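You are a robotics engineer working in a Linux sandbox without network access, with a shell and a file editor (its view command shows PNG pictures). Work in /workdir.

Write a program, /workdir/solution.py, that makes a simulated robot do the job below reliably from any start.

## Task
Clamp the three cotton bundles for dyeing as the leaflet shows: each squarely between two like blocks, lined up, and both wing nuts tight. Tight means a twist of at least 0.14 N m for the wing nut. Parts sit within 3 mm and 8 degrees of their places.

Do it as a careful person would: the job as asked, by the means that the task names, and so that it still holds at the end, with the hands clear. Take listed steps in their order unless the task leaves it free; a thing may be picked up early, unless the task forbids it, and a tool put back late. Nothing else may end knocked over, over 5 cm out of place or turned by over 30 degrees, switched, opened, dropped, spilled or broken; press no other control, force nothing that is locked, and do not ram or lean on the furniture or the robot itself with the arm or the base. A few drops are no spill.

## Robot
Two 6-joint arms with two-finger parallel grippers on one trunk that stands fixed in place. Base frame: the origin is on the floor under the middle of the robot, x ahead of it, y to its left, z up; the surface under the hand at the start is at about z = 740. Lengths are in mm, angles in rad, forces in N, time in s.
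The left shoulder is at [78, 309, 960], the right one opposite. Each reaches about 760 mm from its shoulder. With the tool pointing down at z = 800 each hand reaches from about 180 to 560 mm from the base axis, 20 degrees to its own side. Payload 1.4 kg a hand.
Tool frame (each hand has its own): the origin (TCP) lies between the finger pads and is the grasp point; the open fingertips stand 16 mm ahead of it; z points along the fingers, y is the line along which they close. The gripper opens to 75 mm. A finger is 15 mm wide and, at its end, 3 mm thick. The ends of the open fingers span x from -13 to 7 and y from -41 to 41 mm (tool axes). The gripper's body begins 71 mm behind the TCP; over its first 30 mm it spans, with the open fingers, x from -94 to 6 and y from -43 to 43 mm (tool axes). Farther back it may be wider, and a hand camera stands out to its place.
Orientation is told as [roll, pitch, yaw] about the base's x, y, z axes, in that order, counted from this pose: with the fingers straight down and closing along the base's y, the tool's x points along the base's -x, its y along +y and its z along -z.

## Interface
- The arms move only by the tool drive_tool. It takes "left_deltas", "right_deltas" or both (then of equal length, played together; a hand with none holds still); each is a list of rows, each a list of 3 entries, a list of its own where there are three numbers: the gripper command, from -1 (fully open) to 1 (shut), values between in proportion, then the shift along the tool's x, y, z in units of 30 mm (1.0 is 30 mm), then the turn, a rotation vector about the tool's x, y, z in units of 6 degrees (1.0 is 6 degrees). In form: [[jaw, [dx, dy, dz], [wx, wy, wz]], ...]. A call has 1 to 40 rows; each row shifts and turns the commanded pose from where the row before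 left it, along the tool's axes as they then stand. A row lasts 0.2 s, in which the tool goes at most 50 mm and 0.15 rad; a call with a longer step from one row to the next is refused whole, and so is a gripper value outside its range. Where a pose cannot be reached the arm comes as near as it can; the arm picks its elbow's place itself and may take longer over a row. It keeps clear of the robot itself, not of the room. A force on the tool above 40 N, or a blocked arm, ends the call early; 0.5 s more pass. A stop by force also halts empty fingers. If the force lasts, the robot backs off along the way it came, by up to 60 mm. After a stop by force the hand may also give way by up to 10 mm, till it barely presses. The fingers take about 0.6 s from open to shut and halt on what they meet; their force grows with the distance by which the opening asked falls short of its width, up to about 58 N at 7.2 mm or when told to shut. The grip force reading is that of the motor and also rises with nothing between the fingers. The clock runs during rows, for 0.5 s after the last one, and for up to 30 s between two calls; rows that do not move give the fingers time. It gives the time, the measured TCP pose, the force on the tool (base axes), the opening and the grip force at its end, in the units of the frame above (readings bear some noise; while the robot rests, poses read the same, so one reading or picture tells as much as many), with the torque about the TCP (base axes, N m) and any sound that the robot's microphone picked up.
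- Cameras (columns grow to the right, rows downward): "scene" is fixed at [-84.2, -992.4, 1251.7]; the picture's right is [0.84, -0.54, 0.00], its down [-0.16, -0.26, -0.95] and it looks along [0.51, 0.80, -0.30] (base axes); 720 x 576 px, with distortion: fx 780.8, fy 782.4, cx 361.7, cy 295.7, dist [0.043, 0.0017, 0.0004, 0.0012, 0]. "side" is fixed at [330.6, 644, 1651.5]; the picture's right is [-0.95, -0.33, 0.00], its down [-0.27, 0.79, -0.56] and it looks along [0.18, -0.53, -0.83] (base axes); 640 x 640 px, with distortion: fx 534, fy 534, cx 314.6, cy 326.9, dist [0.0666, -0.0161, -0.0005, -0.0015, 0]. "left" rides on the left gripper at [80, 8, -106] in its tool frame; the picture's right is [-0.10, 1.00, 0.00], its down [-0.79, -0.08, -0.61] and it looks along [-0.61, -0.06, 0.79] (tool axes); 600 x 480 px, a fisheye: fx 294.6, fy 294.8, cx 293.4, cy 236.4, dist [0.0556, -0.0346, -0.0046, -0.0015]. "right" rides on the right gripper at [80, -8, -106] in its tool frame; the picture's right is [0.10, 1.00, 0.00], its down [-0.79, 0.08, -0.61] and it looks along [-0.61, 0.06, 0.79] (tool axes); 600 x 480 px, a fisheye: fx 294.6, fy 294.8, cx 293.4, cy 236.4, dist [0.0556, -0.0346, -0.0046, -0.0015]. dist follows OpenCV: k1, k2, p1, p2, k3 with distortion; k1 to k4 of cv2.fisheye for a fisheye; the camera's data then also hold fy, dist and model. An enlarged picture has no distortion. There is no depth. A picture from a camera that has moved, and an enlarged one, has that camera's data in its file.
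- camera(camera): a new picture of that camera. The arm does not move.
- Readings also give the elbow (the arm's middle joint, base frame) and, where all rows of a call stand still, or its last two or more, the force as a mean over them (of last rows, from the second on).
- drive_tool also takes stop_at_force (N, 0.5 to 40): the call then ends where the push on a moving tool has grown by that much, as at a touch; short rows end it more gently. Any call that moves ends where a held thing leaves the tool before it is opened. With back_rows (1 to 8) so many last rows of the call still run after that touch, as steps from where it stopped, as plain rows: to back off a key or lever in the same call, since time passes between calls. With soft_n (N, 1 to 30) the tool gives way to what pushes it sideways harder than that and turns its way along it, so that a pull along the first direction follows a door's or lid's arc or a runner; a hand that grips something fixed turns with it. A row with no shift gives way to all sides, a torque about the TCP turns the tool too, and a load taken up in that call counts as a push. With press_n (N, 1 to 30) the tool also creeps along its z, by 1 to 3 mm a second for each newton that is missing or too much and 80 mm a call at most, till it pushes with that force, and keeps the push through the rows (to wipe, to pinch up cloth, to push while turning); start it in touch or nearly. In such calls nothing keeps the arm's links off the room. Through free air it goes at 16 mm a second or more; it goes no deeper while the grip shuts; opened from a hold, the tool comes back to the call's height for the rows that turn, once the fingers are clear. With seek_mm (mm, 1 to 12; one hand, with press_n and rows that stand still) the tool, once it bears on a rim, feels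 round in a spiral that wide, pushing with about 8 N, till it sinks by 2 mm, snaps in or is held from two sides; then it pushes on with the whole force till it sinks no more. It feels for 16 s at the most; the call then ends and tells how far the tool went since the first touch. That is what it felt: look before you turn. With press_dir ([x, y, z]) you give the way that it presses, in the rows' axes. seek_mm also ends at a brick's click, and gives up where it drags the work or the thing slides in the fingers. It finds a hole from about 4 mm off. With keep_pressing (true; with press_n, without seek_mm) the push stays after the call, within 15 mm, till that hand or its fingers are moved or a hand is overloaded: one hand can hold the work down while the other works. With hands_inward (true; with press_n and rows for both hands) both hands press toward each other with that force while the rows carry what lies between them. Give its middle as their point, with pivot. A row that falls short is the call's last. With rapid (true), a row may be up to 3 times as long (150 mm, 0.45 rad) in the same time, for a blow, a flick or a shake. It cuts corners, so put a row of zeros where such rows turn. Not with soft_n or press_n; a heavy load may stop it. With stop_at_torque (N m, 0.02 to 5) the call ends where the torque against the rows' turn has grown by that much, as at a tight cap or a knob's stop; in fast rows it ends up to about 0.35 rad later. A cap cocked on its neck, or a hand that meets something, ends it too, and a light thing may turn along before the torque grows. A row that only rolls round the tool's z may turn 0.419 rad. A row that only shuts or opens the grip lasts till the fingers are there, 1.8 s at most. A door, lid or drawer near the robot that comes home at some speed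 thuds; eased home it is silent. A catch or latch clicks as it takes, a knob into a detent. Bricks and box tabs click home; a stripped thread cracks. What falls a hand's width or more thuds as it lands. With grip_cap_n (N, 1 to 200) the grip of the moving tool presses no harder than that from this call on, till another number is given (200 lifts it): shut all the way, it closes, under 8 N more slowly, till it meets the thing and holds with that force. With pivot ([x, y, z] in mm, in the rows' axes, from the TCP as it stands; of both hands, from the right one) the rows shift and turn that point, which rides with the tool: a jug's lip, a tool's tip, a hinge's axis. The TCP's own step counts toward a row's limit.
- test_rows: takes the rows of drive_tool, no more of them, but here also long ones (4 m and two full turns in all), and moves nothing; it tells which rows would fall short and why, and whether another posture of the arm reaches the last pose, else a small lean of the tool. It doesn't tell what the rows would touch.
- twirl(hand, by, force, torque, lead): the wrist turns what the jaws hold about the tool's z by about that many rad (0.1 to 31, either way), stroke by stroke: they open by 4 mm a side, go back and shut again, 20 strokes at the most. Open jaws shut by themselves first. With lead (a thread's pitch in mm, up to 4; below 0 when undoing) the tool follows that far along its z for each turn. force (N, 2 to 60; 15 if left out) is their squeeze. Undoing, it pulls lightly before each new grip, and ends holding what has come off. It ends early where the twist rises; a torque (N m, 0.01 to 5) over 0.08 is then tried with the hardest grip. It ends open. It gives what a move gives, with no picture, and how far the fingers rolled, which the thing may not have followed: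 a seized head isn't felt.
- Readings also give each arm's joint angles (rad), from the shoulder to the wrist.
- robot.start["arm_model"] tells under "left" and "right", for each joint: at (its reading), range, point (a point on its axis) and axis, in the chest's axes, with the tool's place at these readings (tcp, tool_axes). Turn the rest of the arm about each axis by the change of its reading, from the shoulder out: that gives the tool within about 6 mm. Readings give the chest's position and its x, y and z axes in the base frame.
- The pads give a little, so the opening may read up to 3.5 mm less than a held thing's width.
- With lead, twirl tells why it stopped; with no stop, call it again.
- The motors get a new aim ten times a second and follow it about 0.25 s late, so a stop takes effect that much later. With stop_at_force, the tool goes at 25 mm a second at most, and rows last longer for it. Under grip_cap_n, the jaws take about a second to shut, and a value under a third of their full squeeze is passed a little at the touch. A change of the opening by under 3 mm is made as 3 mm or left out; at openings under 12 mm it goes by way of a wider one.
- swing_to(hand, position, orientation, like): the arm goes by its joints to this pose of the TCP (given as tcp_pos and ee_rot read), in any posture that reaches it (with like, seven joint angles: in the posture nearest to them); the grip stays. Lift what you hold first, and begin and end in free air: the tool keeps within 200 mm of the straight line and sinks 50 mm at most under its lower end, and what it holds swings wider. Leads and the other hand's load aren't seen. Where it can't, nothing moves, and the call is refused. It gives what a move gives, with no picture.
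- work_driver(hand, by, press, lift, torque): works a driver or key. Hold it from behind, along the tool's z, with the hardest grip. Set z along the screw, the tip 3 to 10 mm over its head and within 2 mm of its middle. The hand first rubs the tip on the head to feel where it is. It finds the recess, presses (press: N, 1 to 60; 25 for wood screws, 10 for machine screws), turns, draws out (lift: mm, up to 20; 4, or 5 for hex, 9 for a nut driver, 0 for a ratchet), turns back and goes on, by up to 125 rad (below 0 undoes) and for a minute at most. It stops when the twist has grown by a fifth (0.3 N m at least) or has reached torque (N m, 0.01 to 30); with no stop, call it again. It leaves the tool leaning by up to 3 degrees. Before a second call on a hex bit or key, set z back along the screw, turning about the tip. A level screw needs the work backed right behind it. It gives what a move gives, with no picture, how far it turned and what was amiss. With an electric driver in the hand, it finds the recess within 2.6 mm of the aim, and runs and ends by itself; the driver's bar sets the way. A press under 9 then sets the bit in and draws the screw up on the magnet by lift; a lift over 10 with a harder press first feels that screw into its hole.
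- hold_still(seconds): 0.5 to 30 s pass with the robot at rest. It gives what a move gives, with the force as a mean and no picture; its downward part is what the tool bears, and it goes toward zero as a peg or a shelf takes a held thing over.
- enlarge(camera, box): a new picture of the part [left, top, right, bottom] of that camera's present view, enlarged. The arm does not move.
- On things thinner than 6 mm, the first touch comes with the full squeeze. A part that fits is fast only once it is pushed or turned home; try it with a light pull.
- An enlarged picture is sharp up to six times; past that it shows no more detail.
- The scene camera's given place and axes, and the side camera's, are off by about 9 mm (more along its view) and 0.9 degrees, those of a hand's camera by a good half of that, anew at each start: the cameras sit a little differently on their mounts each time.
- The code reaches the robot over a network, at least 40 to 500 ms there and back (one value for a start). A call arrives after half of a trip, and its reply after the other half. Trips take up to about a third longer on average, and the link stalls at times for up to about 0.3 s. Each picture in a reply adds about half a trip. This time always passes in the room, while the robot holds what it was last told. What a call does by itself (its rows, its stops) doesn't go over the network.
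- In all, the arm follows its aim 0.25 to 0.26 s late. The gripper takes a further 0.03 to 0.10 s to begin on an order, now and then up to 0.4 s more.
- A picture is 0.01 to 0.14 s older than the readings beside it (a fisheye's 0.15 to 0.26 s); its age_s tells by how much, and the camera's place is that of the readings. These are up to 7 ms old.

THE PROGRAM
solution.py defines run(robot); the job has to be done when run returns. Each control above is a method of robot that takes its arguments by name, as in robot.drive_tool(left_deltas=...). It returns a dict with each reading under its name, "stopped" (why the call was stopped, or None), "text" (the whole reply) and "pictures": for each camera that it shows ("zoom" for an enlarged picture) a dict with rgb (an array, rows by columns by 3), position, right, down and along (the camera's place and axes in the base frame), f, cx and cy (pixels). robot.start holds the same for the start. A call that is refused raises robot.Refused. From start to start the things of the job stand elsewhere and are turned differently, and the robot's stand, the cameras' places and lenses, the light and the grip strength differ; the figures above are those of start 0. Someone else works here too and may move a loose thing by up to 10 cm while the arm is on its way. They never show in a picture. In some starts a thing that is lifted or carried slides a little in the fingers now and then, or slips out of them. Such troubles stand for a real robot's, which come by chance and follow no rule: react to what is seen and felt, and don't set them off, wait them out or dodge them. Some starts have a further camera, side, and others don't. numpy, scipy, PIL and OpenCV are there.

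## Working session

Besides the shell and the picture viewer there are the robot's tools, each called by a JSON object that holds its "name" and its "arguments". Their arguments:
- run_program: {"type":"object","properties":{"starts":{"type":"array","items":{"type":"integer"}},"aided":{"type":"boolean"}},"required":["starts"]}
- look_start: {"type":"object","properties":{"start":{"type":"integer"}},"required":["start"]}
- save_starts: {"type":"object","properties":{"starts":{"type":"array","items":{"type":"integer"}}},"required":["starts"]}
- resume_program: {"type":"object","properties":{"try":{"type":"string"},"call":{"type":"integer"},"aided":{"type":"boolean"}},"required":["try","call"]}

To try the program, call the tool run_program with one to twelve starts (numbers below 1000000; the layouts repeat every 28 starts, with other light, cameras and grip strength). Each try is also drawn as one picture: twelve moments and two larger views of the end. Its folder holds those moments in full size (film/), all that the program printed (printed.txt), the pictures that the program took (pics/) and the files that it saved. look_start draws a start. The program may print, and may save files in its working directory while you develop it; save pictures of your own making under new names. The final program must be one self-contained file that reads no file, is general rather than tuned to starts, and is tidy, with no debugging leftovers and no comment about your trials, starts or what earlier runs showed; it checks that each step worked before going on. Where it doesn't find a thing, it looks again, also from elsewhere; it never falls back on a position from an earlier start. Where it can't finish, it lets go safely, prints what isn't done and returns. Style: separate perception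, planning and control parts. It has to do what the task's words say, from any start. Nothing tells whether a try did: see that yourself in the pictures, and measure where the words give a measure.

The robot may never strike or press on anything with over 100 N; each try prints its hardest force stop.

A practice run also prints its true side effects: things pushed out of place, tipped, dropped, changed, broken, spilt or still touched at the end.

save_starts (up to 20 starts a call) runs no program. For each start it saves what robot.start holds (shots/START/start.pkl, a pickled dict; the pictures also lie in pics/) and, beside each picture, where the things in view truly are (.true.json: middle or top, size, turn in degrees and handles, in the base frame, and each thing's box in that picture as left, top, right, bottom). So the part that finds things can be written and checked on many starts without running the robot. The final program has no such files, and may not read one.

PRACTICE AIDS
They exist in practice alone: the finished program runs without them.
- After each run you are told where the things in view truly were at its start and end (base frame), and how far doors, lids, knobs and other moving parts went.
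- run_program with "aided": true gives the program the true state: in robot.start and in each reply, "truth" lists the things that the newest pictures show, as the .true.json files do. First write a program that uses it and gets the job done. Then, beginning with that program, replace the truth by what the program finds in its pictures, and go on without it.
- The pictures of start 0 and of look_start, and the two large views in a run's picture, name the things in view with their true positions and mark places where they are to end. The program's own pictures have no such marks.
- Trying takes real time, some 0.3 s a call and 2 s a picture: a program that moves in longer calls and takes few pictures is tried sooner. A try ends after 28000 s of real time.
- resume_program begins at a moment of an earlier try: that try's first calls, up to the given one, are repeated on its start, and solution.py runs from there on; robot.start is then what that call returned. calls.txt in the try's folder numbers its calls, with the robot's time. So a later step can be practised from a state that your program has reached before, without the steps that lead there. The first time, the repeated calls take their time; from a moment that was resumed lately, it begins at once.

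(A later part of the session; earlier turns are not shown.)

{"name": "run_program", "arguments": {"starts": [313,314,315,316,317,318,319,320,321,322,323,324], "aided": true}}

```text
start 313: the program ran to its end; ended at 1324 s after 677 calls; force stops 0; side effects: none; picture: runs/086_start313/film.png
truly, at the start (base frame, mm): dye clamp base middle [361.0, 117.0, 784.0], turned -116.0 degrees; round resist block middle [311.0, 328.0, 748.0], turned -59.0 degrees; round resist block middle [478.0, 478.0, 748.0], turned -82.0 degrees; folded cotton bundle middle [477.0, -81.0, 750.0], turned -86.0 degrees; square resist block middle [288.0, 395.0, 748.0], turned -84.0 degrees; square resist block middle [401.0, 486.0, 748.0], turned -80.0 degrees; folded cotton bundle middle [392.0, -142.0, 750.0], turned -109.0 degrees; triangle resist block middle [323.0, 502.0, 748.0], turned 93.0 degrees; triangle resist block middle [374.0, 329.0, 748.0], turned -84.0 degrees; folded cotton bundle middle [535.0, -304.0, 750.0], turned -95.0 degrees; clamp bar middle [531.0, 146.0, 746.0], turned 99.0 degrees; wing nut middle [324.0, -123.0, 750.0], turned -108.0 degrees; wing nut middle [415.0, -236.0, 750.0], turned -37.0 degrees
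truly, at the end (base frame, mm): dye clamp base middle [361.0, 116.0, 784.0], turned -117.0 degrees; round resist block middle [394.0, 183.0, 796.0], turned -83.0 degrees; round resist block middle [395.0, 183.0, 760.0], turned 156.0 degrees; folded cotton bundle middle [326.0, 48.0, 778.0], turned -27.0 degrees; square resist block middle [359.0, 115.0, 796.0], turned 152.0 degrees; square resist block middle [360.0, 116.0, 760.0], turned -117.0 degrees; folded cotton bundle middle [394.0, 182.0, 778.0], turned -27.0 degrees; triangle resist block middle [321.0, 56.0, 796.0], turned 3.0 degrees; triangle resist block middle [318.0, 46.0, 760.0], turned 123.0 degrees; folded cotton bundle middle [361.0, 115.0, 778.0], turned -27.0 degrees; clamp bar middle [360.0, 116.0, 810.0], turned 63.0 degrees; wing nut middle [419.0, 232.0, 826.0], turned -18.0 degrees; wing nut middle [302.0, 0.0, 826.0], turned 10.0 degrees; centre medallion middle [355.0, -715.0, 744.0], turned -90.0 degrees; red fabric petal middle [301.0, -815.0, 746.0], turned -88.0 degrees
The three bundles are clamped and both wing nuts are tight.
ro(1 -0|0) sq(0 -1|0) tr(0 1|0) bu(2 -1|0) bu(1 0|0) bu(0 -0|0) ro(1 -1|-0) sq(2 -1|-1) tr(1 -1|0) ba(0 -1|0) nu(0 -1|826) nu(0 0|826)
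calls 677 sim 1323.6 cpu 210 missing []

start 314: the program ran to its end; ended at 1538 s after 772 calls; force stops 0; side effects: none; picture: runs/086_start314/film.png
truly, at the start (base frame, mm): dye clamp base middle [486.0, 227.0, 784.0], turned 79.0 degrees; round resist block middle [303.0, 360.0, 748.0], turned -53.0 degrees; round resist block middle [366.0, 436.0, 748.0], turned -92.0 degrees; folded cotton bundle middle [336.0, 2.0, 750.0], turned -107.0 degrees; square resist block middle [452.0, 499.0, 748.0], turned -50.0 degrees; square resist block middle [544.0, 612.0, 748.0], turned -80.0 degrees; folded cotton bundle middle [559.0, -117.0, 750.0], turned -111.0 degrees; triangle resist block middle [321.0, 546.0, 748.0], turned -53.0 degrees; triangle resist block middle [446.0, 425.0, 748.0], turned -85.0 degrees; folded cotton bundle middle [520.0, -247.0, 750.0], turned -68.0 degrees; clamp bar middle [618.0, 165.0, 746.0], turned 99.0 degrees; wing nut middle [346.0, -82.0, 750.0], turned -138.0 degrees; wing nut middle [388.0, -159.0, 750.0], turned -77.0 degrees
truly, at the end (base frame, mm): dye clamp base middle [499.0, 237.0, 784.0], turned 86.0 degrees; round resist block middle [492.0, 157.0, 796.0], turned -100.0 degrees; round resist block middle [493.0, 161.0, 760.0], turned -58.0 degrees; folded cotton bundle middle [495.0, 158.0, 778.0], turned 173.0 degrees; square resist block middle [498.0, 236.0, 760.0], turned -94.0 degrees; square resist block middle [499.0, 231.0, 796.0], turned -94.0 degrees; folded cotton bundle middle [503.0, 311.0, 778.0], turned 175.0 degrees; triangle resist block middle [511.0, 317.0, 796.0], turned -34.0 degrees; triangle resist block middle [512.0, 318.0, 760.0], turned -35.0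 degrees; folded cotton bundle middle [498.0, 233.0, 778.0], turned 86.0 degrees; clamp bar middle [498.0, 237.0, 810.0], turned 86.0 degrees; wing nut middle [490.0, 107.0, 826.0], turned -25.0 degrees; wing nut middle [508.0, 366.0, 826.0], turned 10.0 degrees; centre medallion middle [405.0, -665.0, 744.0], turned -90.0 degrees; red fabric petal middle [351.0, -765.0, 746.0], turned -88.0 degrees; blue fabric petal middle [456.0, -766.0, 746.0], turned -79.0 degrees
Not done: the bundle on the round block is not in place.
ro(-0 1|-0) sq(-1 1|0) tr(0 -0|-1) bu(-4 1|0) bu(-2 1|-1) ro(-4 1|-0) sq(-6 -0|0) tr(-1 1|-0) ba(-0 1|0) nu(-0 -0|826) nu(-1 0|826)
calls 772 sim 1537.4 cpu 271 missing []

start 315: the program ran to its end; ended at 1526 s after 732 calls; force stops 0; side effects: none; picture: runs/086_start315/film.png
truly, at the start (base frame, mm): dye clamp base middle [445.0, 219.0, 784.0], turned 77.0 degrees; round resist block middle [299.0, 427.0, 748.0], turned -97.0 degrees; round resist block middle [449.0, 488.0, 748.0], turned -133.0 degrees; folded cotton bundle middle [539.0, -17.0, 750.0], turned -28.0 degrees; square resist block middle [270.0, 492.0, 748.0], turned -49.0 degrees; square resist block middle [501.0, 591.0, 748.0], turned 49.0 degrees; folded cotton bundle middle [450.0, -48.0, 750.0], turned -62.0 degrees; triangle resist block middle [421.0, 618.0, 748.0], turned -56.0 degrees; triangle resist block middle [364.0, 425.0, 748.0], turned -73.0 degrees; folded cotton bundle middle [438.0, -232.0, 750.0], turned -90.0 degrees; clamp bar middle [581.0, 341.0, 746.0], turned -93.0 degrees; wing nut middle [369.0, -64.0, 750.0], turned -64.0 degrees; wing nut middle [319.0, -66.0, 750.0], turned -71.0 degrees
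truly, at the end (base frame, mm): dye clamp base middle [436.0, 216.0, 784.0], turned 72.0 degrees; round resist block middle [413.0, 143.0, 760.0], turned 127.0 degrees; round resist block middle [413.0, 143.0, 796.0], turned -179.0 degrees; folded cotton bundle middle [436.0, 216.0, 778.0], turned -108.0 degrees; square resist block middle [435.0, 215.0, 796.0], turned 162.0 degrees; square resist block middle [436.0, 216.0, 760.0], turned -18.0 degrees; folded cotton bundle middle [414.0, 145.0, 778.0], turned -109.0 degrees; triangle resist block middle [469.0, 291.0, 760.0], turned -49.0 degrees; triangle resist block middle [468.0, 292.0, 796.0], turned -49.0 degrees; folded cotton bundle middle [460.0, 288.0, 778.0], turned 162.0 degrees; clamp bar middle [437.0, 217.0, 810.0], turned -108.0 degrees; wing nut middle [477.0, 339.0, 826.0], turned -47.0 degrees; wing nut middle [395.0, 93.0, 826.0], turned -138.0 degrees; centre medallion middle [355.0, -665.0, 744.0], turned -90.0 degrees; red fabric petal middle [301.0, -765.0, 746.0], turned -88.0 degrees; blue fabric petal middle [406.0, -766.0, 746.0], turned -79.0 degrees
The three bundles are clamped and both wing nuts are tight.
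ro(-1 -1|0) sq(0 0|0) tr(0 -1|-1) bu(2 -1|-1) bu(0 0|0) bu(-0 -1|0) ro(-1 -1|0) sq(-1 1|0) tr(1 0|-1) ba(1 -1|0) nu(0 1|826) nu(-0 -1|826)
calls 732 sim 1525.6 cpu 230 missing []

start 316: the program ran to its end; ended at 1712 s after 849 calls; force stops 0; side effects: none; picture: runs/086_start316/film.png
truly, at the start (base frame, mm): dye clamp base middle [391.0, 47.0, 784.0], turned -71.0 degrees; round resist block middle [382.0, 247.0, 748.0], turned 77.0 degrees; round resist block middle [549.0, 430.0, 748.0], turned -90.0 degrees; folded cotton bundle middle [451.0, -162.0, 750.0], turned -161.0 degrees; square resist block middle [408.0, 369.0, 748.0], turned 99.0 degrees; square resist block middle [432.0, 499.0, 748.0], turned -68.0 degrees; folded cotton bundle middle [532.0, -241.0, 750.0], turned -103.0 degrees; triangle resist block middle [336.0, 387.0, 748.0], turned 84.0 degrees; triangle resist block middle [501.0, 247.0, 748.0], turned -49.0 degrees; folded cotton bundle middle [446.0, -374.0, 750.0], turned -69.0 degrees; clamp bar middle [586.0, -15.0, 746.0], turned 85.0 degrees; wing nut middle [340.0, -193.0, 750.0], turned -141.0 degrees; wing nut middle [436.0, -297.0, 750.0], turned -6.0 degrees
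truly, at the end (base frame, mm): dye clamp base middle [336.0, 51.0, 784.0], turned -100.0 degrees; round resist block middle [349.0, 125.0, 796.0], turned 17.0 degrees; round resist block middle [350.0, 126.0, 760.0], turned 174.0 degrees; folded cotton bundle middle [350.0, 126.0, 778.0], turned -101.0 degrees; square resist block middle [336.0, 52.0, 760.0], turned 80.0 degrees; square resist block middle [336.0, 51.0, 796.0], turned -99.0 degrees; folded cotton bundle middle [337.0, 51.0, 778.0], turned -10.0 degrees; triangle resist block middle [317.0, -16.0, 796.0], turned 20.0 degrees; triangle resist block middle [326.0, -24.0, 760.0], turned -100.0 degrees; folded cotton bundle middle [323.0, -24.0, 778.0], turned -9.0 degrees; clamp bar middle [337.0, 52.0, 810.0], turned 80.0 degrees; wing nut middle [359.0, 179.0, 826.0], turned -59.0 degrees; wing nut middle [314.0, -77.0, 826.0], turned 3.0 degrees; centre medallion middle [405.0, -765.0, 744.0], turned -90.0 degrees
The three bundles are clamped and both wing nuts are tight.
ro(-0 1|0) sq(-1 -0|0) tr(-0 1|0) bu(-0 1|-1) bu(-0 1|0) bu(0 0|1) ro(1 -0|-0) sq(0 0|1) tr(-1 0|0) ba(-1 1|0) nu(-0 0|826) nu(-0 1|826)
calls 849 sim 1711.5 cpu 295 missing []

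start 317: the program ran to its end; ended at 1643 s after 792 calls; force stops 0; side effects: none; picture: runs/086_start317/film.png
truly, at the start (base frame, mm): dye clamp base middle [384.0, 201.0, 784.0], turned 53.0 degrees; round resist block middle [352.0, 422.0, 748.0], turned -126.0 degrees; round resist block middle [492.0, 451.0, 748.0], turned -138.0 degrees; folded cotton bundle middle [440.0, -50.0, 750.0], turned 139.0 degrees; square resist block middle [336.0, 491.0, 748.0], turned -49.0 degrees; square resist block middle [418.0, 604.0, 748.0], turned 114.0 degrees; folded cotton bundle middle [529.0, -31.0, 750.0], turned 41.0 degrees; triangle resist block middle [258.0, 567.0, 748.0], turned -71.0 degrees; triangle resist block middle [419.0, 416.0, 748.0], turned -177.0 degrees; folded cotton bundle middle [536.0, -197.0, 750.0], turned 27.0 degrees; clamp bar middle [570.0, 184.0, 746.0], turned -78.0 degrees; wing nut middle [279.0, -34.0, 750.0], turned -114.0 degrees; wing nut middle [341.0, -63.0, 750.0], turned -85.0 degrees
truly, at the end (base frame, mm): dye clamp base middle [378.0, 202.0, 784.0], turned 50.0 degrees; round resist block middle [330.0, 143.0, 760.0], turned -146.0 degrees; round resist block middle [329.0, 144.0, 796.0], turned 165.0 degrees; folded cotton bundle middle [378.0, 201.0, 778.0], turned 140.0 degrees; square resist block middle [378.0, 201.0, 760.0], turned -130.0 degrees; square resist block middle [377.0, 202.0, 796.0], turned 50.0 degrees; folded cotton bundle middle [427.0, 259.0, 778.0], turned 139.0 degrees; triangle resist block middle [436.0, 258.0, 760.0], turned -70.0 degrees; triangle resist block middle [428.0, 251.0, 796.0], turned 170.0 degrees; folded cotton bundle middle [330.0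, 143.0, 778.0], turned 50.0 degrees; clamp bar middle [379.0, 202.0, 810.0], turned 50.0 degrees; wing nut middle [462.0, 301.0, 826.0], turned -168.0 degrees; wing nut middle [294.0, 102.0, 826.0], turned 52.0 degrees; centre medallion middle [355.0, -665.0, 744.0], turned -90.0 degrees; red fabric petal middle [301.0, -765.0, 746.0], turned -88.0 degrees; blue fabric petal middle [406.0, -766.0, 746.0], turned -79.0 degrees
The three bundles are clamped and both wing nuts are tight.
ro(-0 -1|-0) sq(-1 -1|0) tr(-1 -1|-0) bu(-0 -1|-0) bu(-1 -1|0) bu(-1 -1|-1) ro(0 0|-0) sq(-1 1|-0) tr(-1 0|0) ba(1 -1|0) nu(-1 0|826) nu(-0 -1|826)
calls 792 sim 1642.3 cpu 255 missing []

start 318: the program ran to its end; ended at 1739 s after 843 calls; force stops 0; side effects: none; picture: runs/086_start318/film.png
truly, at the start (base frame, mm): dye clamp base middle [455.0, 288.0, 784.0], turned 136.0 degrees; round resist block middle [439.0, 466.0, 748.0], turned 171.0 degrees; round resist block middle [632.0, 566.0, 748.0], turned -55.0 degrees; folded cotton bundle middle [513.0, 8.0, 750.0], turned -91.0 degrees; square resist block middle [434.0, 554.0, 748.0], turned -80.0 degrees; square resist block middle [566.0, 652.0, 748.0], turned -119.0 degrees; folded cotton bundle middle [601.0, -49.0, 750.0], turned -118.0 degrees; triangle resist block middle [522.0, 540.0, 748.0], turned -85.0 degrees; triangle resist block middle [547.0, 462.0, 748.0], turned -94.0 degrees; folded cotton bundle middle [420.0, -217.0, 750.0], turned 93.0 degrees; clamp bar middle [662.0, 233.0, 746.0], turned -91.0 degrees; wing nut middle [384.0, 70.0, 750.0], turned 154.0 degrees; wing nut middle [420.0, -79.0, 750.0], turned -73.0 degrees
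truly, at the end (base frame, mm): dye clamp base middle [428.0, 254.0, 784.0], turned 114.0 degrees; round resist block middle [459.0, 185.0, 760.0], turned 74.0 degrees; round resist block middle [458.0, 185.0, 796.0], turned -44.0 degrees; folded cotton bundle middle [460.0, 185.0, 778.0], turned -156.0 degrees; square resist block middle [427.0, 253.0, 760.0], turned -66.0 degrees; square resist block middle [427.0, 253.0, 796.0], turned -156.0 degrees; folded cotton bundle middle [395.0, 322.0, 778.0], turned 114.0 degrees; triangle resist block middle [404.0, 321.0, 760.0], turned -126.0 degrees; triangle resist block middle [403.0, 321.0, 796.0], turned -126.0 degrees; folded cotton bundle middle [428.0, 254.0, 778.0], turned -155.0 degrees; clamp bar middle [427.0, 254.0, 810.0], turned 114.0 degrees; wing nut middle [374.0, 372.0, 826.0], turned -9.0 degrees; wing nut middle [481.0, 135.0, 826.0], turned -27.0 degrees; centre medallion middle [455.0, -615.0, 744.0], turned -90.0 degrees; red fabric petal middle [401.0, -715.0, 746.0], turned -88.0 degrees; blue fabric petal middle [506.0, -716.0, 746.0], turned -79.0 degrees
The three bundles are clamped and both wing nuts are tight.
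ro(0 -0|-0) sq(-1 1|0) tr(0 2|-0) bu(-0 -1|0) bu(0 0|1) bu(-0 2|0) ro(1 1|0) sq(-1 1|0) tr(1 3|-0) ba(0 1|0) nu(-0 -0|826) nu(-0 1|826)
calls 843 sim 1738.6 cpu 375 missing []

start 319: the program ran to its end; ended at 1586 s after 760 calls; force stops 0; side effects: none; picture: runs/086_start319/film.png
truly, at the start (base frame, mm): dye clamp base middle [358.0, 109.0, 784.0], turned -22.0 degrees; round resist block middle [305.0, 344.0, 748.0], turned -114.0 degrees; round resist block middle [502.0, 472.0, 748.0], turned 134.0 degrees; folded cotton bundle middle [461.0, -37.0, 750.0], turned -70.0 degrees; square resist block middle [318.0, 488.0, 748.0], turned -67.0 degrees; square resist block middle [414.0, 598.0, 748.0], turned -84.0 degrees; folded cotton bundle middle [441.0, -164.0, 750.0], turned -125.0 degrees; triangle resist block middle [289.0, 558.0, 748.0], turned -27.0 degrees; triangle resist block middle [426.0, 452.0, 748.0], turned -94.0 degrees; folded cotton bundle middle [529.0, -280.0, 750.0], turned 150.0 degrees; clamp bar middle [565.0, 252.0, 746.0], turned -83.0 degrees; wing nut middle [390.0, -69.0, 750.0], turned -92.0 degrees; wing nut middle [330.0, -44.0, 750.0], turned 37.0 degrees
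truly, at the end (base frame, mm): dye clamp base middle [345.0, 150.0, 784.0], turned 28.0 degrees; round resist block middle [278.0, 115.0, 760.0], turned -98.0 degrees; round resist block middle [278.0, 115.0, 796.0], turned 56.0 degrees; folded cotton bundle middle [279.0, 115.0, 778.0], turned -62.0 degrees; square resist block middle [345.0, 150.0, 796.0], turned 117.0 degrees; square resist block middle [345.0, 151.0, 760.0], turned -152.0 degrees; folded cotton bundle middle [412.0, 187.0, 778.0], turned 28.0 degrees; triangle resist block middle [419.0, 183.0, 796.0], turned -92.0 degrees; triangle resist block middle [421.0, 182.0, 760.0], turned -92.0 degrees; folded cotton bundle middle [346.0, 151.0, 778.0], turned 118.0 degrees; clamp bar middle [346.0, 151.0, 810.0], turned 28.0 degrees; wing nut middle [231.0, 89.0, 826.0], turned 44.0 degrees; wing nut middle [460.0, 212.0, 826.0], turned 76.0 degrees; centre medallion middle [355.0, -665.0, 744.0], turned -90.0 degrees; red fabric petal middle [301.0, -765.0, 746.0], turned -88.0 degrees; blue fabric petal middle [406.0, -766.0, 746.0], turned -79.0 degrees
The three bundles are clamped and both wing nuts are tight.
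ro(0 1|-0) sq(0 1|0) tr(1 -0|0) bu(1 0|0) bu(1 0|0) bu(1 1|0) ro(0 1|0) sq(0 0|-1) tr(-1 2|0) ba(1 0|0) nu(1 -0|826) nu(1 1|826)
calls 760 sim 1585.2 cpu 254 missing []

start 320: the program ran to its end; ended at 1627 s after 912 calls; force stops 0; side effects: none; picture: runs/086_start320/film.png
truly, at the start (base frame, mm): dye clamp base middle [563.0, 129.0, 784.0], turned 87.0 degrees; round resist block middle [259.0, 314.0, 748.0], turned -4.0 degrees; round resist block middle [340.0, 320.0, 748.0], turned -132.0 degrees; folded cotton bundle middle [549.0, -119.0, 750.0], turned 25.0 degrees; square resist block middle [402.0, 387.0, 748.0], turned -92.0 degrees; square resist block middle [499.0, 467.0, 748.0], turned -94.0 degrees; folded cotton bundle middle [406.0, -173.0, 750.0], turned -115.0 degrees; triangle resist block middle [343.0, 473.0, 748.0], turned -63.0 degrees; triangle resist block middle [480.0, 328.0, 748.0], turned -100.0 degrees; folded cotton bundle middle [308.0, -356.0, 750.0], turned 87.0 degrees; clamp bar middle [321.0, 126.0, 746.0], turned 100.0 degrees; wing nut middle [393.0, -96.0, 750.0], turned -96.0 degrees; wing nut middle [278.0, -186.0, 750.0], turned -69.0 degrees
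truly, at the end (base frame, mm): dye clamp base middle [451.0, 215.0, 784.0], turned 67.0 degrees; round resist block middle [422.0, 145.0, 796.0], turned -98.0 degrees; round resist block middle [422.0, 144.0, 760.0], turned -88.0 degrees; folded cotton bundle middle [480.0, 284.0, 778.0], turned -113.0 degrees; square resist block middle [450.0, 214.0, 796.0], turned 157.0 degrees; square resist block middle [451.0, 215.0, 760.0], turned -114.0 degrees; folded cotton bundle middle [450.0, 215.0, 778.0], turned -113.0 degrees; triangle resist block middle [489.0, 287.0, 796.0], turned -53.0 degrees; triangle resist block middle [489.0, 286.0, 760.0], turned -53.0 degrees; folded cotton bundle middle [422.0, 145.0, 778.0], turned 157.0 degrees; clamp bar middle [452.0, 215.0, 810.0], turned -113.0 degrees; wing nut middle [400.0, 95.0, 826.0], turned -39.0 degrees; wing nut middle [501.0, 335.0, 826.0], turned -102.0 degrees; centre medallion middle [355.0, -765.0, 744.0], turned -90.0 degrees
The three bundles are clamped and both wing nuts are tight.
ro(-1 -1|-0) sq(0 0|-1) tr(-1 -0|-0) bu(0 -1|0) bu(-0 1|0) bu(-1 0|0) ro(0 -1|-0) sq(-1 1|0) tr(-0 0|-0) ba(0 -1|0) nu(-0 0|826) nu(-0 1|826)
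calls 912 sim 1626.5 cpu 279 missing []

start 321: the program ran to its end; ended at 1344 s after 705 calls; force stops 0; side effects: none; picture: runs/086_start321/film.png
truly, at the start (base frame, mm): dye clamp base middle [375.0, 284.0, 784.0], turned -44.0 degrees; round resist block middle [272.0, 473.0, 748.0], turned -65.0 degrees; round resist block middle [503.0, 486.0, 748.0], turned -96.0 degrees; folded cotton bundle middle [485.0, 108.0, 750.0], turned -81.0 degrees; square resist block middle [252.0, 574.0, 748.0], turned -6.0 degrees; square resist block middle [459.0, 661.0, 748.0], turned 91.0 degrees; folded cotton bundle middle [519.0, -19.0, 750.0], turned -88.0 degrees; triangle resist block middle [266.0, 639.0, 748.0], turned -74.0 degrees; triangle resist block middle [418.0, 520.0, 748.0], turned -104.0 degrees; folded cotton bundle middle [342.0, -165.0, 750.0], turned -61.0 degrees; clamp bar middle [572.0, 227.0, 746.0], turned -92.0 degrees; wing nut middle [331.0, 40.0, 750.0], turned 57.0 degrees; wing nut middle [392.0, -4.0, 750.0], turned -91.0 degrees
truly, at the end (base frame, mm): dye clamp base middle [407.0, 305.0, 784.0], turned -60.0 degrees; round resist block middle [368.0, 370.0, 796.0], turned -119.0 degrees; round resist block middle [368.0, 370.0, 760.0], turned -151.0 degrees; folded cotton bundle middle [368.0, 371.0, 778.0], turned -149.0 degrees; square resist block middle [407.0, 304.0, 760.0], turned -60.0 degrees; square resist block middle [406.0, 304.0, 796.0], turned 120.0 degrees; folded cotton bundle middle [444.0, 240.0, 778.0], turned -149.0 degrees; triangle resist block middle [441.0, 230.0, 760.0], turned -180.0 degrees; triangle resist block middle [442.0, 231.0, 796.0], turned -179.0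 degrees; folded cotton bundle middle [406.0, 305.0, 778.0], turned 30.0 degrees; clamp bar middle [406.0, 305.0, 810.0], turned -60.0 degrees; wing nut middle [341.0, 417.0, 826.0], turned 119.0 degrees; wing nut middle [472.0, 192.0, 826.0], turned -26.0 degrees; centre medallion middle [355.0, -565.0, 744.0], turned -90.0 degrees; red fabric petal middle [301.0, -665.0, 746.0], turned -88.0 degrees; blue fabric petal middle [406.0, -666.0, 746.0], turned -79.0 degrees
The three bundles are clamped and both wing nuts are tight.
ro(0 -1|-0) sq(1 -0|0) tr(1 -1|-0) bu(-1 -1|1) bu(-0 -1|0) bu(-1 -0|1) ro(0 -1|-0) sq(0 -1|0) tr(0 0|1) ba(-0 -1|0) nu(0 -1|826) nu(0 -0|826)
calls 705 sim 1343.3 cpu 213 missing []

start 322: the program ran to its end; ended at 1442 s after 727 calls; force stops 0; side effects: none; picture: runs/086_start322/film.png
truly, at the start (base frame, mm): dye clamp base middle [484.0, 130.0, 784.0], turned -89.0 degrees; round resist block middle [378.0, 336.0, 748.0], turned -125.0 degrees; round resist block middle [561.0, 388.0, 748.0], turned -130.0 degrees; folded cotton bundle middle [385.0, -4.0, 750.0], turned -141.0 degrees; square resist block middle [354.0, 459.0, 748.0], turned -100.0 degrees; square resist block middle [462.0, 441.0, 748.0], turned 115.0 degrees; folded cotton bundle middle [484.0, -184.0, 750.0], turned 21.0 degrees; triangle resist block middle [350.0, 542.0, 748.0], turned -82.0 degrees; triangle resist block middle [459.0, 345.0, 748.0], turned -80.0 degrees; folded cotton bundle middle [478.0, -306.0, 750.0], turned -68.0 degrees; clamp bar middle [599.0, -47.0, 746.0], turned 86.0 degrees; wing nut middle [393.0, -134.0, 750.0], turned 46.0 degrees; wing nut middle [307.0, -91.0, 750.0], turned 179.0 degrees
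truly, at the end (base frame, mm): dye clamp base middle [444.0, 125.0, 784.0], turned -114.0 degrees; round resist block middle [474.0, 194.0, 760.0], turned 132.0 degrees; round resist block middle [474.0, 195.0, 796.0], turned 179.0 degrees; folded cotton bundle middle [474.0, 195.0, 778.0], turned -23.0 degrees; square resist block middle [444.0, 125.0, 796.0], turned -114.0 degrees; square resist block middle [444.0, 124.0, 760.0], turned 66.0 degrees; folded cotton bundle middle [414.0, 55.0, 778.0], turned 66.0 degrees; triangle resist block middle [405.0, 53.0, 760.0], turned 126.0 degrees; triangle resist block middle [415.0, 53.0, 796.0], turned -114.0 degrees; folded cotton bundle middle [444.0, 124.0, 778.0], turned -114.0 degrees; clamp bar middle [445.0, 125.0, 810.0], turned 67.0 degrees; wing nut middle [392.0, 5.0, 826.0], turned -154.0 degrees; wing nut middle [496.0, 244.0, 826.0], turned -85.0 degrees; centre medallion middle [405.0, -715.0, 744.0], turned -90.0 degrees; red fabric petal middle [351.0, -815.0, 746.0], turned -88.0 degrees
The three bundles are clamped and both wing nuts are tight.
ro(1 -1|0) sq(1 0|0) tr(0 1|0) bu(-0 -1|1) bu(1 0|0) bu(0 1|0) ro(-0 -1|0) sq(0 0|0) tr(2 1|0) ba(-0 1|1) nu(0 -1|826) nu(1 1|826)
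calls 727 sim 1442.2 cpu 259 missing []

start 323: the program ran to its end; ended at 1400 s after 761 calls; force stops 0; side effects: none; picture: runs/086_start323/film.png
truly, at the start (base frame, mm): dye clamp base middle [446.0, 133.0, 784.0], turned 117.0 degrees; round resist block middle [376.0, 352.0, 748.0], turned -67.0 degrees; round resist block middle [567.0, 442.0, 748.0], turned -89.0 degrees; folded cotton bundle middle [447.0, -89.0, 750.0], turned -59.0 degrees; square resist block middle [415.0, 442.0, 748.0], turned -48.0 degrees; square resist block middle [515.0, 527.0, 748.0], turned 23.0 degrees; folded cotton bundle middle [614.0, -205.0, 750.0], turned -75.0 degrees; triangle resist block middle [409.0, 531.0, 748.0], turned -59.0 degrees; triangle resist block middle [526.0, 370.0, 748.0], turned -87.0 degrees; folded cotton bundle middle [473.0, -318.0, 750.0], turned 84.0 degrees; clamp bar middle [592.0, 117.0, 746.0], turned -87.0 degrees; wing nut middle [423.0, -185.0, 750.0], turned -158.0 degrees; wing nut middle [310.0, -124.0, 750.0], turned -171.0 degrees
truly, at the end (base frame, mm): dye clamp base middle [398.0, 147.0, 784.0], turned 100.0 degrees; round resist block middle [410.0, 72.0, 796.0], turned -95.0 degrees; round resist block middle [411.0, 72.0, 760.0], turned 175.0 degrees; folded cotton bundle middle [412.0, 71.0, 778.0], turned 10.0 degrees; square resist block middle [398.0, 146.0, 796.0], turned -81.0 degrees; square resist block middle [397.0, 146.0, 760.0], turned 10.0 degrees; folded cotton bundle middle [384.0, 222.0, 778.0], turned 9.0 degrees; triangle resist block middle [393.0, 217.0, 760.0], turned -140.0 degrees; triangle resist block middle [392.0, 218.0, 796.0], turned -141.0 degrees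; folded cotton bundle middle [397.0, 147.0, 778.0], turned -170.0 degrees; clamp bar middle [398.0, 147.0, 810.0], turned -80.0 degrees; wing nut middle [376.0, 275.0, 826.0], turned -19.0 degrees; wing nut middle [419.0, 19.0, 826.0], turned -43.0 degrees; centre medallion middle [405.0, -715.0, 744.0], turned -90.0 degrees; red fabric petal middle [351.0, -815.0, 746.0], turned -88.0 degrees
The three bundles are clamped and both wing nuts are tight.
ro(-0 0|-0) sq(-1 1|0) tr(-1 -0|-0) bu(-1 -1|0) bu(0 1|0) bu(0 1|-1) ro(0 1|-0) sq(-1 0|-1) tr(0 1|-1) ba(0 0|0) nu(0 2|826) nu(-0 -1|826)
calls 761 sim 1399.9 cpu 253 missing []

start 324: the program ran to its end; ended at 1415 s after 702 calls; force stops 0; side effects: none; picture: runs/086_start324/film.png
truly, at the start (base frame, mm): dye clamp base middle [407.0, 151.0, 784.0], turned -75.0 degrees; round resist block middle [296.0, 253.0, 748.0], turned -99.0 degrees; round resist block middle [460.0, 444.0, 748.0], turned -107.0 degrees; folded cotton bundle middle [468.0, -59.0, 750.0], turned -38.0 degrees; square resist block middle [310.0, 347.0, 748.0], turned -100.0 degrees; square resist block middle [432.0, 558.0, 748.0], turned -124.0 degrees; folded cotton bundle middle [394.0, -169.0, 750.0], turned -118.0 degrees; triangle resist block middle [349.0, 481.0, 748.0], turned -73.0 degrees; triangle resist block middle [385.0, 371.0, 748.0], turned 3.0 degrees; folded cotton bundle middle [370.0, -302.0, 750.0], turned -113.0 degrees; clamp bar middle [575.0, 74.0, 746.0], turned 103.0 degrees; wing nut middle [318.0, -29.0, 750.0], turned -179.0 degrees; wing nut middle [307.0, -160.0, 750.0], turned -45.0 degrees
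truly, at the end (base frame, mm): dye clamp base middle [408.0, 154.0, 784.0], turned -76.0 degrees; round resist block middle [389.0, 228.0, 796.0], turned -37.0 degrees; round resist block middle [389.0, 228.0, 760.0], turned -176.0 degrees; folded cotton bundle middle [389.0, 228.0, 778.0], turned -76.0 degrees; square resist block middle [408.0, 154.0, 796.0], turned -165.0 degrees; square resist block middle [408.0, 154.0, 760.0], turned -166.0 degrees; folded cotton bundle middle [407.0, 155.0, 778.0], turned -76.0 degrees; triangle resist block middle [421.0, 75.0, 796.0], turned 165.0 degrees; triangle resist block middle [429.0, 81.0, 760.0], turned -75.0 degrees; folded cotton bundle middle [427.0, 80.0, 778.0], turned 15.0 degrees; clamp bar middle [408.0, 155.0, 810.0], turned 104.0 degrees; wing nut middle [376.0, 280.0, 826.0], turned -78.0 degrees; wing nut middle [440.0, 28.0, 826.0], turned -105.0 degrees; centre medallion middle [355.0, -715.0, 744.0], turned -90.0 degrees; red fabric petal middle [301.0, -815.0, 746.0], turned -88.0 degrees
The three bundles are clamped and both wing nuts are tight.
ro(-0 -1|0) sq(0 0|0) tr(0 0|1) bu(-0 -1|0) bu(-1 -1|0) bu(0 1|1) ro(-0 -1|0) sq(0 0|1) tr(-2 1|1) ba(-1 0|0) nu(0 -1|826) nu(-0 1|826)
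calls 702 sim 1414.3 cpu 230 missing []
```

```bash
cd /workdir; ls runs | tail -15; grep -nE "VERDICT|TROUBLE|clamped|twist|sits" runs/086_start314/log.txt | cut -c1-220 | head -120
```

```text
083_start305
084_start302
085_start309
086_start313
086_start314
086_start315
086_start316
086_start317
086_start318
086_start319
086_start320
086_start321
086_start322
086_start323
086_start324
87:[40 81s]   sits lower round block (0.1 -0.1 -0.3|-1.2 -1.0 -0.1)
153:[69 121s]   sits lower square block (-0.2 -0.2 0.4|-0.1 0.1 -0.3)
199:[89 151s]   sits lower triangle block (-0.1 1.1 1.1|-0.4 -0.1 -0.1)
247:[111 188s]   sits bundle on the round block (-0.0 0.1 0.0|-0.1 0.0 -0.5)
320:[144 261s]   sits bundle on the square block (-0.3 -0.4 -0.0|0.2 0.0 -0.3)
387:[177 335s]   sits bundle on the triangle block (0.3 0.2 0.1|0.1 0.1 -0.3)
449:[199 367s]   sits upper round block (0.7 0.8 -0.0|0.1 0.0 -0.1)
567:[240 412s]   sits upper round block (0.2 -0.2 -0.0|0.1 0.0 -0.5)
629:[262 446s]   sits upper square block (-0.4 -0.3 -0.0|-0.1 -0.2 -0.7)
755:[299 496s]   sits upper triangle block (0.1 0.3 0.0|-0.0 -0.1 -0.2)
770:[306 510s] VERDICT ro(-1 -1|-0) sq(-1 -0|0) tr(-1 -1|0) bu(-0 -1|0) bu(-1 1|0) bu(-2 0|0) ro(-0 -1|-0) sq(-1 1|0) tr(-1 0|0)
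852:[351 588s]   sits bar (0.6 -0.3 -0.1|-0.7 0.0 0.1)
865:[360 612s] VERDICT ro(-1 -1|-0) sq(-1 -0|0) tr(-1 -1|0) bu(-0 -1|0) bu(-1 1|0) bu(-2 0|0) ro(-0 -1|-0) sq(-1 1|0) tr(-1 0|0) ba(0 -1|0)
960:[409 702s] VERDICT ro(-0 -1|-0) sq(0 0|0) tr(-0 -1|0) bu(1 -0|0) bu(-0 1|0) bu(-2 0|0) ro(-0 -1|-0) sq(-0 1|0) tr(0 1|0) ba(1 -1|0) nu(1 -1|832)
1056:[456 777s] VERDICT ro(-0 -0|0) sq(0 -1|0) tr(1 -1|-1) bu(-2 -2|-4) bu(-3 -1|0) bu(-1 0|-1) ro(-3 1|0) sq(-5 -2|0) tr(-0 -0|0) ba(1 -1|0) nu(1 1|832) nu(0 -2|832)
1155:[510 924s] TROUBLE in tighten the nut is not seen on its stud
1157:[511 924s] VERDICT ro(-1 1|0) sq(-1 -0|-1) tr(-0 -0|-1) bu(-3 -1|-4) bu(-4 -0|0) bu(-2 1|-1) ro(-4 2|0) sq(-6 -1|0) tr(-1 -0|0) ba(0 0|0) nu(-0 2|829) nu(0 -1|832)
1268:[582 1110s]   twist 0.14 along 0.5
1274:[584 1113s]   twist 0.18 along 0.6
1280:[586 1116s]   twist 0.19 along 0.7
1286:[588 1119s]   twist 0.25 along 0.5
1292:[590 1122s]   twist 0.25 along 0.7
1311:[599 1142s]   twist 0.18 along 0.2
1317:[601 1145s]   twist 0.35 along 0.3
1321:[605 1152s] VERDICT ro(-0 0|-0) sq(0 0|0) tr(1 -0|0) bu(-3 -2|-4) bu(-3 -0|0) bu(-2 2|-1) ro(-3 0|0) sq(-5 -1|0) tr(-0 1|1) ba(1 0|0) nu(-0 -1|826) nu(0 -0|832)
1528:[738 1470s]   twist 0.16 along -0.4
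1534:[740 1474s]   twist 0.18 along -0.2
1540:[742 1478s]   twist 0.19 along -0.0
1546:[744 1481s]   twist 0.20 along -0.1
1552:[746 1485s]   twist 0.20 along 0.0
1571:[755 1505s]   twist 0.25 along 0.0
1577:[757 1508s]   twist 0.27 along 1.5
1587:[763 1520s]   clamped bundle on the round block [-2.5 -2. ]
1594:[766 1525s]   clamped bundle on the square block [-2.6  0.2]
1601:[769 1530s]   clamped bundle on the triangle block [-0.9  0.6]
1631:[772 1537s] VERDICT ro(-0 1|-0) sq(-1 1|0) tr(0 -0|-1) bu(-4 1|0) bu(-2 1|-1) ro(-4 1|-0) sq(-6 -0|0) tr(-1 1|-0) ba(-0 1|0) nu(-0 -0|826) nu(-1 0|826)
```

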